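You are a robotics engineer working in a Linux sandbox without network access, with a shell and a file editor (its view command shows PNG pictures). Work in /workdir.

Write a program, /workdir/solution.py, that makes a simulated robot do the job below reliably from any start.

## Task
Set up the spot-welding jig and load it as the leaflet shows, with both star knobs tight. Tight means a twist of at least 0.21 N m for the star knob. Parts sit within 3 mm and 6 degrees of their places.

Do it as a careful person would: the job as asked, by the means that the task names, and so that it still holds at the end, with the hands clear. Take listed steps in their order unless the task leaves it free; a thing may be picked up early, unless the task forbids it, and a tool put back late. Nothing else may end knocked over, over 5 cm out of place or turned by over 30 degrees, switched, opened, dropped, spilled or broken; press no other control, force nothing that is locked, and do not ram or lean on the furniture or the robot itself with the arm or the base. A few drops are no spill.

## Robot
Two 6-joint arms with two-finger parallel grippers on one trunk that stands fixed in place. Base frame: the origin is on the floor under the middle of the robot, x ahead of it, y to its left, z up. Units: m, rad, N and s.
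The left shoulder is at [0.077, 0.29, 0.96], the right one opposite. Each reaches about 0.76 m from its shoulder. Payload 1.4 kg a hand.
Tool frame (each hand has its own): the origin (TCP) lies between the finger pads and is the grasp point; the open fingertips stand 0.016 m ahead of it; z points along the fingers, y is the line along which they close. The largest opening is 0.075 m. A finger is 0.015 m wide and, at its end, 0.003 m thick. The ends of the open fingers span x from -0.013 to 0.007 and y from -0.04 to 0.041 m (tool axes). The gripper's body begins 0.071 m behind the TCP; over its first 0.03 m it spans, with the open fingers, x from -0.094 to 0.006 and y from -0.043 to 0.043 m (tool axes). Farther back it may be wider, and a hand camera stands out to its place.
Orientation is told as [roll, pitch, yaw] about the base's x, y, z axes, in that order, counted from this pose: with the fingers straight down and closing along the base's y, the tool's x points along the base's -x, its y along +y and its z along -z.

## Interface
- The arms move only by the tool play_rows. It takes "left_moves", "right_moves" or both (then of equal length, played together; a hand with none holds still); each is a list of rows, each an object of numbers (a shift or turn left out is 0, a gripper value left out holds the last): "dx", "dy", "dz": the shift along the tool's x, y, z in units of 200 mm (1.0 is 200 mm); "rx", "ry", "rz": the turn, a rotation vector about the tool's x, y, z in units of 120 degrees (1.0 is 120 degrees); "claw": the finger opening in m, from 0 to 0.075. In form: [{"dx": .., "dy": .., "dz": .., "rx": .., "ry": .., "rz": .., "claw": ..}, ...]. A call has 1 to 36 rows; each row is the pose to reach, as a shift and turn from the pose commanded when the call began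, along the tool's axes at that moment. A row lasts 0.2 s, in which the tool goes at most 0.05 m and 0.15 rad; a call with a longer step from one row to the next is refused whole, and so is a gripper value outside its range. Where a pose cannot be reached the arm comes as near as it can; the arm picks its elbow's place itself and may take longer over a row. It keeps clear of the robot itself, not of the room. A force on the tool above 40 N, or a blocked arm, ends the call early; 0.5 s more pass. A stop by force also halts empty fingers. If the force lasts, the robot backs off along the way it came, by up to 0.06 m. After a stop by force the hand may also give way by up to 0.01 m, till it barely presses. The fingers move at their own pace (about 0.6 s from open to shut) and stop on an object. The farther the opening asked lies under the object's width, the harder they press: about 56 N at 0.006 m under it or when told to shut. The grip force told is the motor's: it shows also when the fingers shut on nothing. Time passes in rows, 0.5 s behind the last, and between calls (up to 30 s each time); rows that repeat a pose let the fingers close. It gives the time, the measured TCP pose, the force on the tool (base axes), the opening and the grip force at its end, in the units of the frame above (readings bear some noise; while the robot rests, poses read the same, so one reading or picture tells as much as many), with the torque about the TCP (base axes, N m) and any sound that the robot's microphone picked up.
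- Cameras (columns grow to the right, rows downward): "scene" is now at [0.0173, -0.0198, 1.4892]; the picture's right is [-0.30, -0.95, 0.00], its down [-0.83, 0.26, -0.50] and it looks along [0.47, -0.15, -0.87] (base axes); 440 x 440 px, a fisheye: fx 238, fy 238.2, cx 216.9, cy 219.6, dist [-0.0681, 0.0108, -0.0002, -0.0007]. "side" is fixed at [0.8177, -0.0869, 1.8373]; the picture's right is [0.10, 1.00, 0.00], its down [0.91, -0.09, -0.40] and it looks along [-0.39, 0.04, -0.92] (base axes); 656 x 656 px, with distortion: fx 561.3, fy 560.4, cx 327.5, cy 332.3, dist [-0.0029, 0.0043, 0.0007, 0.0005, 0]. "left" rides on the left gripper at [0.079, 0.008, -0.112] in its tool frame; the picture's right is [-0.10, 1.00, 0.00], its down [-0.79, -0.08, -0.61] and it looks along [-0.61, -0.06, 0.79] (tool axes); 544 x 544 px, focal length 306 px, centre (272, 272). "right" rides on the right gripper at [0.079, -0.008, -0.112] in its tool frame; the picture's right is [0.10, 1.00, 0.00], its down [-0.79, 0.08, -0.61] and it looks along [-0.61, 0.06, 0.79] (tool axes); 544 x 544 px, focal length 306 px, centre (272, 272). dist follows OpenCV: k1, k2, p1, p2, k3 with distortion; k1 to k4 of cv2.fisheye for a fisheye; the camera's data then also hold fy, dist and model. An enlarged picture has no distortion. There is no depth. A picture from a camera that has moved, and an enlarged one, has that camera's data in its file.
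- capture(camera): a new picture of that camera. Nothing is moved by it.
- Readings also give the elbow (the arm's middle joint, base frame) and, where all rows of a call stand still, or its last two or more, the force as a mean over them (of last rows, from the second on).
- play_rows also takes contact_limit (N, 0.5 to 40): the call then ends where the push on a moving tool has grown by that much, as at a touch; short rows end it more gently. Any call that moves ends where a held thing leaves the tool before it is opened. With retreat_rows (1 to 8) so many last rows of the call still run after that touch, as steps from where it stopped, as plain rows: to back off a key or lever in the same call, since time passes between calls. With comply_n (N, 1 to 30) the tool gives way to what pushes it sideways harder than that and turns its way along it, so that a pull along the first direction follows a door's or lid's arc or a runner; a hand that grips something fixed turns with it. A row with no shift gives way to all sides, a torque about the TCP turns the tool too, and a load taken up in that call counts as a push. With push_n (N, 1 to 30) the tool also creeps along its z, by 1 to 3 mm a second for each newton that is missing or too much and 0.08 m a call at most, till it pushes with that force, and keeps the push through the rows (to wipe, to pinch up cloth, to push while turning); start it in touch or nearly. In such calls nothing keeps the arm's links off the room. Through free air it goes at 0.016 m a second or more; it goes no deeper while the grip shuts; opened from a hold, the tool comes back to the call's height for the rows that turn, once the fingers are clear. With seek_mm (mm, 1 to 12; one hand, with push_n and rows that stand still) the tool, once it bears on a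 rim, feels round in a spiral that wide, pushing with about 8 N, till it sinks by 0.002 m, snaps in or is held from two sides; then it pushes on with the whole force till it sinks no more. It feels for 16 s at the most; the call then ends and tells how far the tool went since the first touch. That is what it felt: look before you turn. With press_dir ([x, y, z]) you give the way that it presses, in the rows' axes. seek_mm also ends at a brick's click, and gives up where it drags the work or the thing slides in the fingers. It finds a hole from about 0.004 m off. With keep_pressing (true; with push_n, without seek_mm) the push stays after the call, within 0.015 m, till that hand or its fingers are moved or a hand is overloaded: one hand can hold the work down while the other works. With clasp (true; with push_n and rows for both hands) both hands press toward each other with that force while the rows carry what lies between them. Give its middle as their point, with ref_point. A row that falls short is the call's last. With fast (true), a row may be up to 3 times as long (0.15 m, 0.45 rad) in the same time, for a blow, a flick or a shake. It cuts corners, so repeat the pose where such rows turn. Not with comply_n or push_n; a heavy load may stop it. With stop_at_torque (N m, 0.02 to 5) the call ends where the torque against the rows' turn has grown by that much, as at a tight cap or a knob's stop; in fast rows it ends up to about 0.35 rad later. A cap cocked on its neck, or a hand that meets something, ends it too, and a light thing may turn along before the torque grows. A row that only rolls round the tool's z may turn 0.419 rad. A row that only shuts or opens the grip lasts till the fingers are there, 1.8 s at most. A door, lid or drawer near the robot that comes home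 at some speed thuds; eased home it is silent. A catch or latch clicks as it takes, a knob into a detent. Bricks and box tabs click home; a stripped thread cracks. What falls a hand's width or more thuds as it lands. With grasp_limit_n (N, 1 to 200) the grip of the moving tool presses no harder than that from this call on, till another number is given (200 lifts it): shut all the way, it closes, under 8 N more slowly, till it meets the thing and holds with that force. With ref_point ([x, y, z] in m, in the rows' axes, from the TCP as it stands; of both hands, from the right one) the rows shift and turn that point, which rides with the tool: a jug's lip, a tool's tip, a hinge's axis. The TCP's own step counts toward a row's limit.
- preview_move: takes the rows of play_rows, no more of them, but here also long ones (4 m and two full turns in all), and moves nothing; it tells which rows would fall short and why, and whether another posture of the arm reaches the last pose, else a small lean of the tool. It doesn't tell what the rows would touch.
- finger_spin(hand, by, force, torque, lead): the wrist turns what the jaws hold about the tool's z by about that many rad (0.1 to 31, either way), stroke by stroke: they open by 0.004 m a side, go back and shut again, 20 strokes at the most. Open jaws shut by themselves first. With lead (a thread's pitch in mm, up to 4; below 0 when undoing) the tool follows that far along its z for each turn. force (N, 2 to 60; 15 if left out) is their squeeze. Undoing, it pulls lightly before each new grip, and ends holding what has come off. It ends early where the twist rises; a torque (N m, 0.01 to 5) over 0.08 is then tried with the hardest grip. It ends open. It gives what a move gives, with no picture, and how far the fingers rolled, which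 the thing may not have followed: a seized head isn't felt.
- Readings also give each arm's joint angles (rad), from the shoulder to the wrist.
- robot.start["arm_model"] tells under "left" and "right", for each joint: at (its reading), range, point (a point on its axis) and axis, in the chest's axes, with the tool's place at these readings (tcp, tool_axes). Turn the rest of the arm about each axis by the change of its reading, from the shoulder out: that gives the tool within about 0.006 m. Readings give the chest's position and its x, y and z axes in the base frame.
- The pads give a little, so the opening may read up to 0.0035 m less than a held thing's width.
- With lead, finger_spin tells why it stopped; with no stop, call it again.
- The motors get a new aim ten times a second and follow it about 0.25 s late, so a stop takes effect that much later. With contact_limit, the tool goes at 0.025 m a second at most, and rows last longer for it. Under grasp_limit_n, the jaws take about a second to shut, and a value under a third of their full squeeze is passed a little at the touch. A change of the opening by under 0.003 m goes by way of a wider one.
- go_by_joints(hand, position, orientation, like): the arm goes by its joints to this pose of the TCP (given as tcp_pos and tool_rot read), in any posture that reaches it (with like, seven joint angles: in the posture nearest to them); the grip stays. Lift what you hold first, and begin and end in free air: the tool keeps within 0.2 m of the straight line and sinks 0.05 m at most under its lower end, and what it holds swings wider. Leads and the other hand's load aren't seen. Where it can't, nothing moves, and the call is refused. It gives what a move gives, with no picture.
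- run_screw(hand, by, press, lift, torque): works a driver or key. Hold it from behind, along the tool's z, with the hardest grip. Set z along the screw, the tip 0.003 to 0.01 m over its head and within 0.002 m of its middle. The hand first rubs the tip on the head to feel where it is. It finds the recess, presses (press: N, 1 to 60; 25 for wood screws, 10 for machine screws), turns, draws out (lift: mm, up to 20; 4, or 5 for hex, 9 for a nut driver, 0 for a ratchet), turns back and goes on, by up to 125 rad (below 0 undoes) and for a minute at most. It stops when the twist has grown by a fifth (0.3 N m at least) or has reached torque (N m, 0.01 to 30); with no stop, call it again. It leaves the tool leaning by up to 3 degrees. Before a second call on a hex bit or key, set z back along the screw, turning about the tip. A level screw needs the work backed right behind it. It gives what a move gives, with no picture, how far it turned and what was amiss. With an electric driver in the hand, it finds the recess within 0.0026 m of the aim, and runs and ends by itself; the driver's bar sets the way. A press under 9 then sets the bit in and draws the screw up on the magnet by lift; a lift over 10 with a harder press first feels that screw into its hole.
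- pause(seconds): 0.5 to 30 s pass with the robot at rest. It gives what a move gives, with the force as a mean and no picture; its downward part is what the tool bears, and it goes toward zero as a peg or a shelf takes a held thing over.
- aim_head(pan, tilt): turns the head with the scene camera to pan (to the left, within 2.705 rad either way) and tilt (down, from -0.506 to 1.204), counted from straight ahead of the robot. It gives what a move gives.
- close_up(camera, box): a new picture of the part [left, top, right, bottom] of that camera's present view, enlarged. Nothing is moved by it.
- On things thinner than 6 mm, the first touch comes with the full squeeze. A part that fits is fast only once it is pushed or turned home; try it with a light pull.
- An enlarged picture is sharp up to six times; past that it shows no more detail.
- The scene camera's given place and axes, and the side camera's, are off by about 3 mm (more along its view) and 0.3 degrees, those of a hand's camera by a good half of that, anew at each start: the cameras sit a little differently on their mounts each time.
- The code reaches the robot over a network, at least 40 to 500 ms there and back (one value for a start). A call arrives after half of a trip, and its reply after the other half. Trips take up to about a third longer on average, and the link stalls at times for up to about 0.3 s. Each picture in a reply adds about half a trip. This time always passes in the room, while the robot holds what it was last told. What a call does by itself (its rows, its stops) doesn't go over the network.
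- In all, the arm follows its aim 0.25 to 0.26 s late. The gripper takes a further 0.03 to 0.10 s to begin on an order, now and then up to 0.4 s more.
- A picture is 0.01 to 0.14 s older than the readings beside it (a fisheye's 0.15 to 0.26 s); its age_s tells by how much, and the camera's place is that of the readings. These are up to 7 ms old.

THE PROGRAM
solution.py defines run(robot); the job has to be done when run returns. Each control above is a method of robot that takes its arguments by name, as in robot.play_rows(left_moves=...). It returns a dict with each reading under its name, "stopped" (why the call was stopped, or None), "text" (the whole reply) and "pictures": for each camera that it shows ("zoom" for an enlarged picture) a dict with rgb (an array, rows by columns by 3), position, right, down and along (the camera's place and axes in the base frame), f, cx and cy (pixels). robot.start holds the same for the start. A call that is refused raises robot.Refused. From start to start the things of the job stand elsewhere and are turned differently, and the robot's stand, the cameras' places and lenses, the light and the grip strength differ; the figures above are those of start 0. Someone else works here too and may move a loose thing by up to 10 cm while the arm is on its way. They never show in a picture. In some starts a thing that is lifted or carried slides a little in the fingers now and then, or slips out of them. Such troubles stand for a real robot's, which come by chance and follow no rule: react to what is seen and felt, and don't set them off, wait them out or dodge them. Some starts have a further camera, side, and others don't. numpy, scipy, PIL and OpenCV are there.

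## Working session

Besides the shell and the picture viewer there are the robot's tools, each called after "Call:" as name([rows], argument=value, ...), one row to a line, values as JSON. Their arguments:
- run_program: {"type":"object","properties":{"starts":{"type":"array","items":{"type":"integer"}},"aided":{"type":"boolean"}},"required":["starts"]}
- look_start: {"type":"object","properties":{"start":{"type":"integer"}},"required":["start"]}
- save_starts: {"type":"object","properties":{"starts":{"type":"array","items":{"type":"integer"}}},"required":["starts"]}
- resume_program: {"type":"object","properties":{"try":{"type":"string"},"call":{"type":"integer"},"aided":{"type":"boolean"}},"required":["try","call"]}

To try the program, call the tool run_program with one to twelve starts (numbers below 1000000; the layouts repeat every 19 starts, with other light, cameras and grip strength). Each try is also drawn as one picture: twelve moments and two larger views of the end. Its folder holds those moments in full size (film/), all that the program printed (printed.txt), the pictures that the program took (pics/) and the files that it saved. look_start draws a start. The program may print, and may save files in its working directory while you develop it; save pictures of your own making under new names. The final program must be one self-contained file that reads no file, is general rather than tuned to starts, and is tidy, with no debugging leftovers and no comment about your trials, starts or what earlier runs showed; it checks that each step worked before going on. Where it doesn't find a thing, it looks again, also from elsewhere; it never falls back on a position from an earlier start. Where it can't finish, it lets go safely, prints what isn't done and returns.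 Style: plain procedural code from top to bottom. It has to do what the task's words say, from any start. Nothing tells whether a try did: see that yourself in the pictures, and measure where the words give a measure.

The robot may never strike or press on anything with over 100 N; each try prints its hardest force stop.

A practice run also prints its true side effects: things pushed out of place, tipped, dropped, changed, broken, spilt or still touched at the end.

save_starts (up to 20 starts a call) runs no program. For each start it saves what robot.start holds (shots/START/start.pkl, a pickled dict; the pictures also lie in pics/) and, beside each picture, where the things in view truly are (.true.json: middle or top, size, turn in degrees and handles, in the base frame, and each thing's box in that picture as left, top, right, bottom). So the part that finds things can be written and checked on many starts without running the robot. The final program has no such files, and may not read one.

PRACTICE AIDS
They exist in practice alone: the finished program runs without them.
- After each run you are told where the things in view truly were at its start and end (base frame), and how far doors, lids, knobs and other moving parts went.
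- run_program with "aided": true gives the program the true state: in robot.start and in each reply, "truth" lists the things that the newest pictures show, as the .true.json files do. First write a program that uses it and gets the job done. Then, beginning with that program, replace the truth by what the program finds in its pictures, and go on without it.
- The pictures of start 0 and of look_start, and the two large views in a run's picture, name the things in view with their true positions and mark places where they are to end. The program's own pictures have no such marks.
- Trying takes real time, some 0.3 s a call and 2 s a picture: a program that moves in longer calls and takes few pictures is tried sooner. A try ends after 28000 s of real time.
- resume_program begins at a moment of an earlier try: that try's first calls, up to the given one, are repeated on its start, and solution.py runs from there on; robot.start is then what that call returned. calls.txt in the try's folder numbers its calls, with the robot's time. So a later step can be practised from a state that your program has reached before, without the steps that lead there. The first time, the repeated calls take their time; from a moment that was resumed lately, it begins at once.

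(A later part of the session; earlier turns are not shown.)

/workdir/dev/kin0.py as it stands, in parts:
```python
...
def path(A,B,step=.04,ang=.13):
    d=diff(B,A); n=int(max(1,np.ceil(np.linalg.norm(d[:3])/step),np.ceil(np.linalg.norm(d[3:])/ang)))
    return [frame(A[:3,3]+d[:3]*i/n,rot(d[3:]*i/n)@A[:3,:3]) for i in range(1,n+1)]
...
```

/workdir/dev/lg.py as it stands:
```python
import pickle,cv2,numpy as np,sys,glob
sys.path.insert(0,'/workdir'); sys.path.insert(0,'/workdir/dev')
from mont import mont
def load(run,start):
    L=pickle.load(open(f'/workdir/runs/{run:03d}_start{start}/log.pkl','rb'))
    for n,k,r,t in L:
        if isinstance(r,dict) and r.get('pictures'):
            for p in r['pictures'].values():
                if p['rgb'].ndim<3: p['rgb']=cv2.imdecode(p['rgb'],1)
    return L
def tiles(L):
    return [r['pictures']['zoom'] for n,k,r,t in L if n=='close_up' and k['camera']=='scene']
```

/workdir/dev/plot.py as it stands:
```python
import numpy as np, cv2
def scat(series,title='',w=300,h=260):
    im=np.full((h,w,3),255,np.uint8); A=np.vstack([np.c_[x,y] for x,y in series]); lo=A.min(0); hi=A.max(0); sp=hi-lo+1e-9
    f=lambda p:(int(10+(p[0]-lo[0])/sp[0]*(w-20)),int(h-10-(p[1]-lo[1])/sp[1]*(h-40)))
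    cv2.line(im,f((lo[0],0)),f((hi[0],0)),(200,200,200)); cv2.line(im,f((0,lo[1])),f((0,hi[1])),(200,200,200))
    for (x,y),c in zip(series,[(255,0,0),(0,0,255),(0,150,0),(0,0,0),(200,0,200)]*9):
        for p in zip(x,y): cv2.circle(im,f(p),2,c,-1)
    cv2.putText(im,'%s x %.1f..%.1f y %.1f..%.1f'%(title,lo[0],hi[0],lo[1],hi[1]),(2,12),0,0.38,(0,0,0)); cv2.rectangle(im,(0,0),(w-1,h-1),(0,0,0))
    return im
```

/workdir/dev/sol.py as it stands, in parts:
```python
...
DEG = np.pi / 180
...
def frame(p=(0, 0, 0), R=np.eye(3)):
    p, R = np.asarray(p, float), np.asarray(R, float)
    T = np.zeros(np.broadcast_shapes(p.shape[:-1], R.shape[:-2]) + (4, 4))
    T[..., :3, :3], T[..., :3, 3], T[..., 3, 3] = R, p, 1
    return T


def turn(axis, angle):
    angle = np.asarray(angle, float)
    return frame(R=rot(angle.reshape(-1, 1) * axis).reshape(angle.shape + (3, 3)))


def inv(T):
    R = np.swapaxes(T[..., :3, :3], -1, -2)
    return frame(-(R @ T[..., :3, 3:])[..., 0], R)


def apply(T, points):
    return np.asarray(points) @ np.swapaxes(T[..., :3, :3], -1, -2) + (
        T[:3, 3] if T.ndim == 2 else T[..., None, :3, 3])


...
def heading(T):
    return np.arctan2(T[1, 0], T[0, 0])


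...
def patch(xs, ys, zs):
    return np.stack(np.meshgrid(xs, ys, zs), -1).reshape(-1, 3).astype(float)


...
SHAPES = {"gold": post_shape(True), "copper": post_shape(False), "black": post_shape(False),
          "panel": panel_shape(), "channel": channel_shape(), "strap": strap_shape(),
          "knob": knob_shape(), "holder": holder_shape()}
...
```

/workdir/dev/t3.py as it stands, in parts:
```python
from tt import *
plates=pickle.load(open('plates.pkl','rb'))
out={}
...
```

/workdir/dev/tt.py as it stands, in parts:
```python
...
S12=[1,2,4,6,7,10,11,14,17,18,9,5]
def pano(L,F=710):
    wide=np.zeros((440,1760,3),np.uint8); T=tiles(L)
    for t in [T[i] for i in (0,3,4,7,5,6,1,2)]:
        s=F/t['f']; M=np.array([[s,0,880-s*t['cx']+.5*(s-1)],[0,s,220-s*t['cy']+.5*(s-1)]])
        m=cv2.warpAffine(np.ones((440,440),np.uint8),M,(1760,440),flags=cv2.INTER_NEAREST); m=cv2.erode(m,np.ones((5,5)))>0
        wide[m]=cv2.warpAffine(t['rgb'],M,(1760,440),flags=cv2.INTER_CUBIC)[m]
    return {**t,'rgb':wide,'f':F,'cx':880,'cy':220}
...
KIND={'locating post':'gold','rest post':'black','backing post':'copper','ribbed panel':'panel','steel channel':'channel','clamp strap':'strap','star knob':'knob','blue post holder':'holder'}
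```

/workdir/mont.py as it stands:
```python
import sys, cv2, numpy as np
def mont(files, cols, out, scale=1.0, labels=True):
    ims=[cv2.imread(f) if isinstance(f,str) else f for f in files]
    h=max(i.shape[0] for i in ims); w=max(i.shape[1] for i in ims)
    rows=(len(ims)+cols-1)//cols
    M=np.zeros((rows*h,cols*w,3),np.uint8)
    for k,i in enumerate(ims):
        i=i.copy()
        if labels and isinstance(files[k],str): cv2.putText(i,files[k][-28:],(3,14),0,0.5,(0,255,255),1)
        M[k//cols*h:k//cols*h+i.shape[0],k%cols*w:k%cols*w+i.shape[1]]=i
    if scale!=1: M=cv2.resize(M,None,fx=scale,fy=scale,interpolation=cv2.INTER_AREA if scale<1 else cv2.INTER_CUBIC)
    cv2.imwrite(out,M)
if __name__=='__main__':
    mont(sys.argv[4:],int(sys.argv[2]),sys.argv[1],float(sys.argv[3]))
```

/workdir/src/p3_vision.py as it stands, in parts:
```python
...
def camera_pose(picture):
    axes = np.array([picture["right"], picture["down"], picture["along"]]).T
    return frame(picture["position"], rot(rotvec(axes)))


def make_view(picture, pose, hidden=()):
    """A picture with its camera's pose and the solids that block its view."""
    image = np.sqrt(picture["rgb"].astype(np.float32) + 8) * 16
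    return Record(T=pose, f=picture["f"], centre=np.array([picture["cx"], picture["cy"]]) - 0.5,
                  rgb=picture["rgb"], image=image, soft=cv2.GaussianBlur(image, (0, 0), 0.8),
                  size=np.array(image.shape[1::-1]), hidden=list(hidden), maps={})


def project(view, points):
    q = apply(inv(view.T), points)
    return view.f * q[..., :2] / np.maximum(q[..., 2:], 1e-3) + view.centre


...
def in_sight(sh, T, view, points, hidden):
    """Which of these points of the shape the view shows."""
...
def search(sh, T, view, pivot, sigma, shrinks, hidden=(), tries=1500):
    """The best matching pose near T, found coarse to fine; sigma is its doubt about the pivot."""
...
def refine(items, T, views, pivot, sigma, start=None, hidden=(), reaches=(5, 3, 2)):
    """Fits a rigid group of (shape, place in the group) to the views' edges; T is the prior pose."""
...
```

View /workdir/v/a.png

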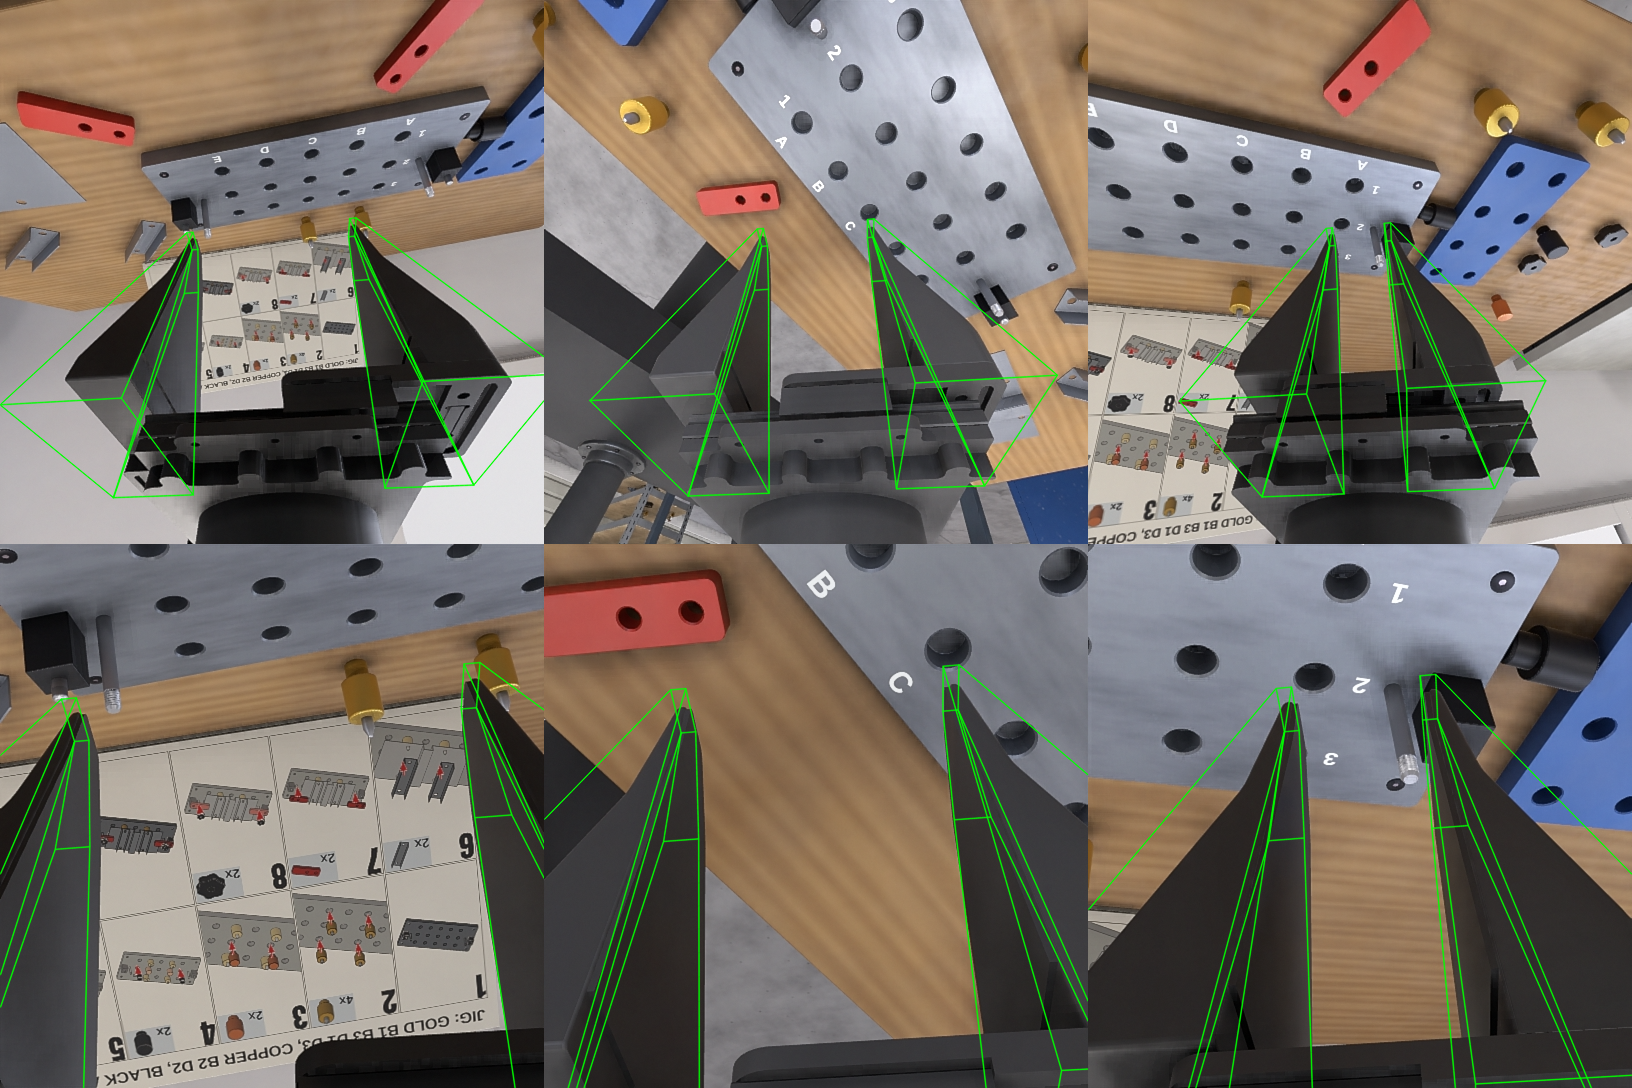

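```bash
cd /workdir && ls runs/006_start3/ runs/006_start3/pics | tail -22; python3 - <<'EOF'
import sys; sys.path.insert(0,'/workdir/dev')
from lg import *
L=load(6,3)
for i,(n,k,r,t) in list(enumerate(L))[-14:]:
    print(i,n,k if n!='play_rows' else list(k), [ (c,p['position'].round(3),p['along'].round(2),round(p['f'])) for c,p in r.get('pictures',{}).items()] if isinstance(r,dict) else '', (r['left_tcp_pos'],r['left_tool_rot'],r['right_tcp_pos'],r['right_tool_rot']) if 'left_tcp_pos' in r else '')
EOF
```

```text
053_zoom.json
053_zoom.png
055_right.json
055_right.png
056_zoom.json
056_zoom.png
059_right.json
059_right.png
060_zoom.json
060_zoom.png
062_right.json
062_right.png
063_zoom.json
063_zoom.png
066_right.json
066_right.png
067_zoom.json
067_zoom.png
072_right.json
072_right.png
073_zoom.json
073_zoom.pngTraceback (most recent call last):
  File "<stdin>", line 3, in <module>
  File "/workdir/dev/lg.py", line 5, in load
    L=pickle.load(open(f'/workdir/runs/{run:03d}_start{start}/log.pkl','rb'))
                  ~~~~^^^^^^^^^^^^^^^^^^^^^^^^^^^^^^^^^^^^^^^^^^^^^^^^^^^^^^
FileNotFoundError: [Errno 2] No such file or directory: '/workdir/runs/006_start3/log.pkl'
```

```bash
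cd /workdir && ls runs/006_start3/ | head; tail -8 runs/006_start3/calls.txt | cut -c1-300; cat runs/006_start3/pics/073_zoom.json; tail -5 runs/006_start3/printed.txt | cut -c1-400; python3 mont.py v/a.png 2 1.3 runs/006_start3/pics/072_right.png runs/006_start3/pics/073_zoom.png
```

```text
calls.txt
film
film.png
pics
printed.txt
solution.py
56 65.9 s capture
57 66.1 s close_up
58 68.0 s play_rows
59 69.7 s go_by_joints
60 70.9 s go_by_joints
61 71.1 s capture
62 71.3 s close_up
63 72.6 s go_by_joints
{"position": [0.318, -0.3559, 0.9485], "right": [-0.996, -0.0625, -0.0647], "down": [-0.074, 0.162, 0.9841], "along": [-0.051, 0.9848, -0.1659], "f": 639.8, "cx": 380.8, "cy": 94.2, "age_s": 0.017}    return self._answer()
           ~~~~~~~~~~~~^^
Refused: it found no way there; nothing moved
```

View /workdir/v/a.png

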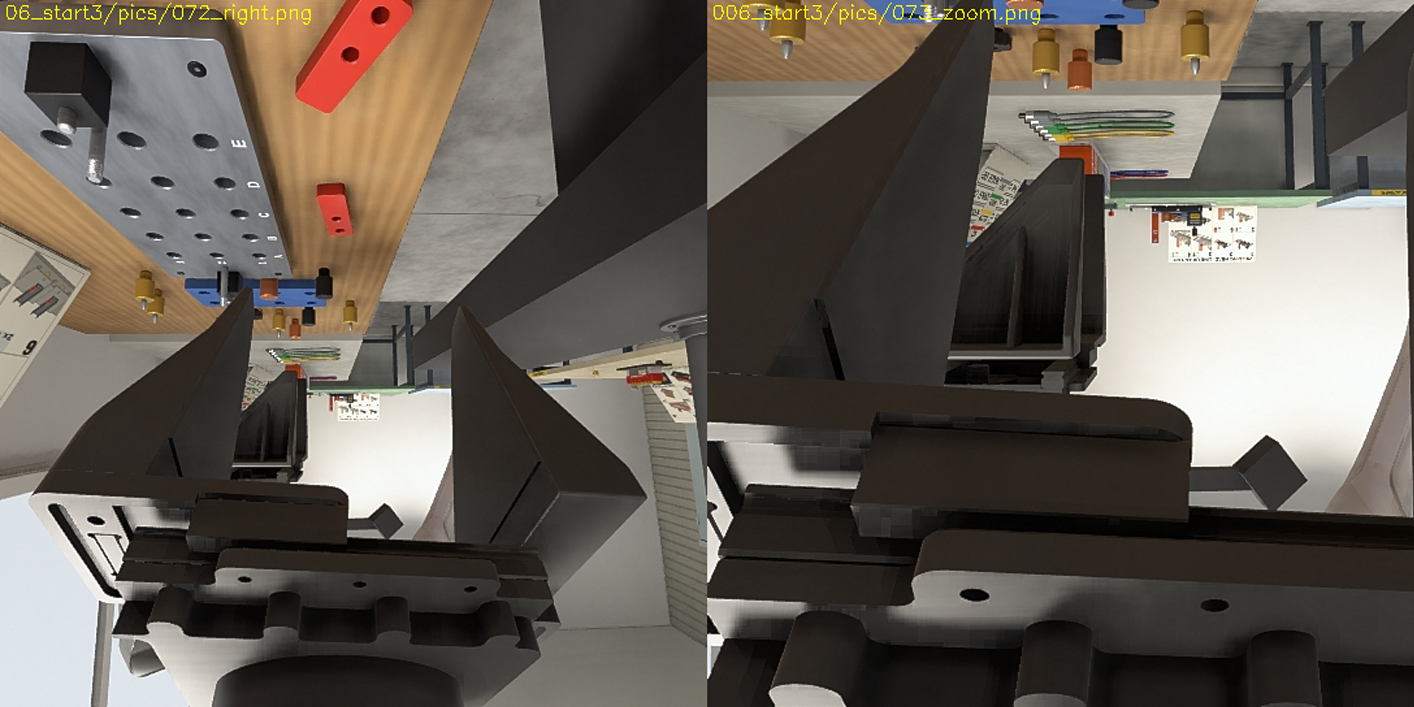

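```bash
cd /workdir/dev && cat >> tt.py <<'EOF'
def truth_pose(t,table):
    k=KIND[t['name']]; c=np.array(t['centre']); yaw=t['yaw']*DEG+{'panel':90,'channel':0,'holder':90,'knob':15}.get(k,0)*DEG
    if k=='channel': yaw+=0 if t['size'][0]>t['size'][1] else 90*DEG
    return k,frame((c[0],c[1],table))@turn(Z,yaw),abs(t.get('tilt',0))>20
EOF
cat > t8.py <<'EOF'
from tt import *
from plot import scat
plates=pickle.load(open('plates.pkl','rb'))
C={k:[] for k in list(SHAPES)+['wood','plate']}; Sh={k:[] for k in SHAPES}
for s in S12:
    L=load(7,s); p=pano(L); P0=plates[s]; P=frame(P0[:3,3])@turn(Z,heading(P0)); v=make_view(p,P@inv(P0)@camera_pose(p)); tb=P[2,3]-.018
    lg=np.log(cv2.GaussianBlur(v.rgb.astype(np.float32),(0,0),.7)+12)
    def samp(W):
        u=np.rint(project(v,W)).astype(int); u=u[((u>0)&(u<v.size)).all(1)]; c=lg[u[:,1],u[:,0]]; return c[c.sum(1)>8]
    w=samp(patch(np.arange(.26,.68,.01),P[1,3]+np.arange(-.5,.5,.01),tb)); w0=np.median(w[w[:,0]-w[:,2]>.35],0); C['wood'].append(w[::8]-w0)
    print(s,np.exp(w0).round()-12,end='; ')
    for t in L[0][2]['truth']:
        if t['name'] not in KIND: continue
        k,T,ly=truth_pose(t,tb)
        if ly: continue
        sh=SHAPES[k]
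        T1,sc=search(sh,T,v,T,np.array([.004,.004,0,0,0,.02*(sh.turns>0)]),(2,1,1),tries=400)
        f=refine([(sh,np.eye(4))],T1,[v],T1,np.array([.003,.003,0,0,0,.05*(sh.turns>0)]),reaches=(3,2))
        Sh[k].append((sc,f.share))
        pts=sh.skin[in_sight(sh,f.T,v,sh.skin,[])]; C[k].append(samp(apply(f.T,pts))-w0)
for k in Sh: print(k,np.percentile(Sh[k],[0,10,50,100],axis=0).T)
ims=[]
for grp in(['wood','gold','copper','strap'],['wood','black','knob','holder'],['wood','panel','channel']):
    S=[np.vstack(C[k]) for k in grp]
    ims+=[scat([(c[:,0]-c[:,1],c[:,2]-c[:,1]) for c in S],'r-g,b-g',520,420),scat([(c[:,1],c[:,2]-c[:,0]) for c in S],'g,b-r',520,420)]
mont([ims[i] for i in(0,2,4,1,3,5)],3,'/workdir/v/a.png')
pickle.dump(C,open('col.pkl','wb'))
EOF
OMP_NUM_THREADS=1 python3 t8.py
```

```text
1 [161. 133.  99.]; 2 [173. 130.  87.]; 4 [176. 141. 105.]; 6 [158. 132.  99.]; 7 [194. 153. 115.]; 10 [168. 132.  99.]; 11 [174. 135.  95.]; 14 [184. 142. 104.]; 17 [172. 136.  97.]; 18 [193. 155. 117.]; 9 [186. 150. 111.]; 5 [182. 147. 105.]; gold [[0.31 0.35 0.43 0.5 ]
 [0.9  0.95 0.98 1.  ]]
copper [[0.37 0.4  0.48 0.54]
 [0.9  0.97 0.99 1.  ]]
black [[0.43 0.51 0.54 0.58]
 [0.96 0.96 0.98 1.  ]]
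panel [[0.46 0.49 0.55 0.57]
 [0.99 0.99 1.   1.  ]]
channel [[0.37 0.39 0.42 0.48]
 [0.81 0.85 0.96 0.99]]
strap [[0.55 0.55 0.57 0.6 ]
 [0.9  0.98 1.   1.  ]]
knob [[0.29 0.32 0.36 0.42]
 [0.85 0.9  0.95 1.  ]]
holder [[0.44 0.45 0.46 0.51]
 [0.93 0.97 1.   1.  ]]
```

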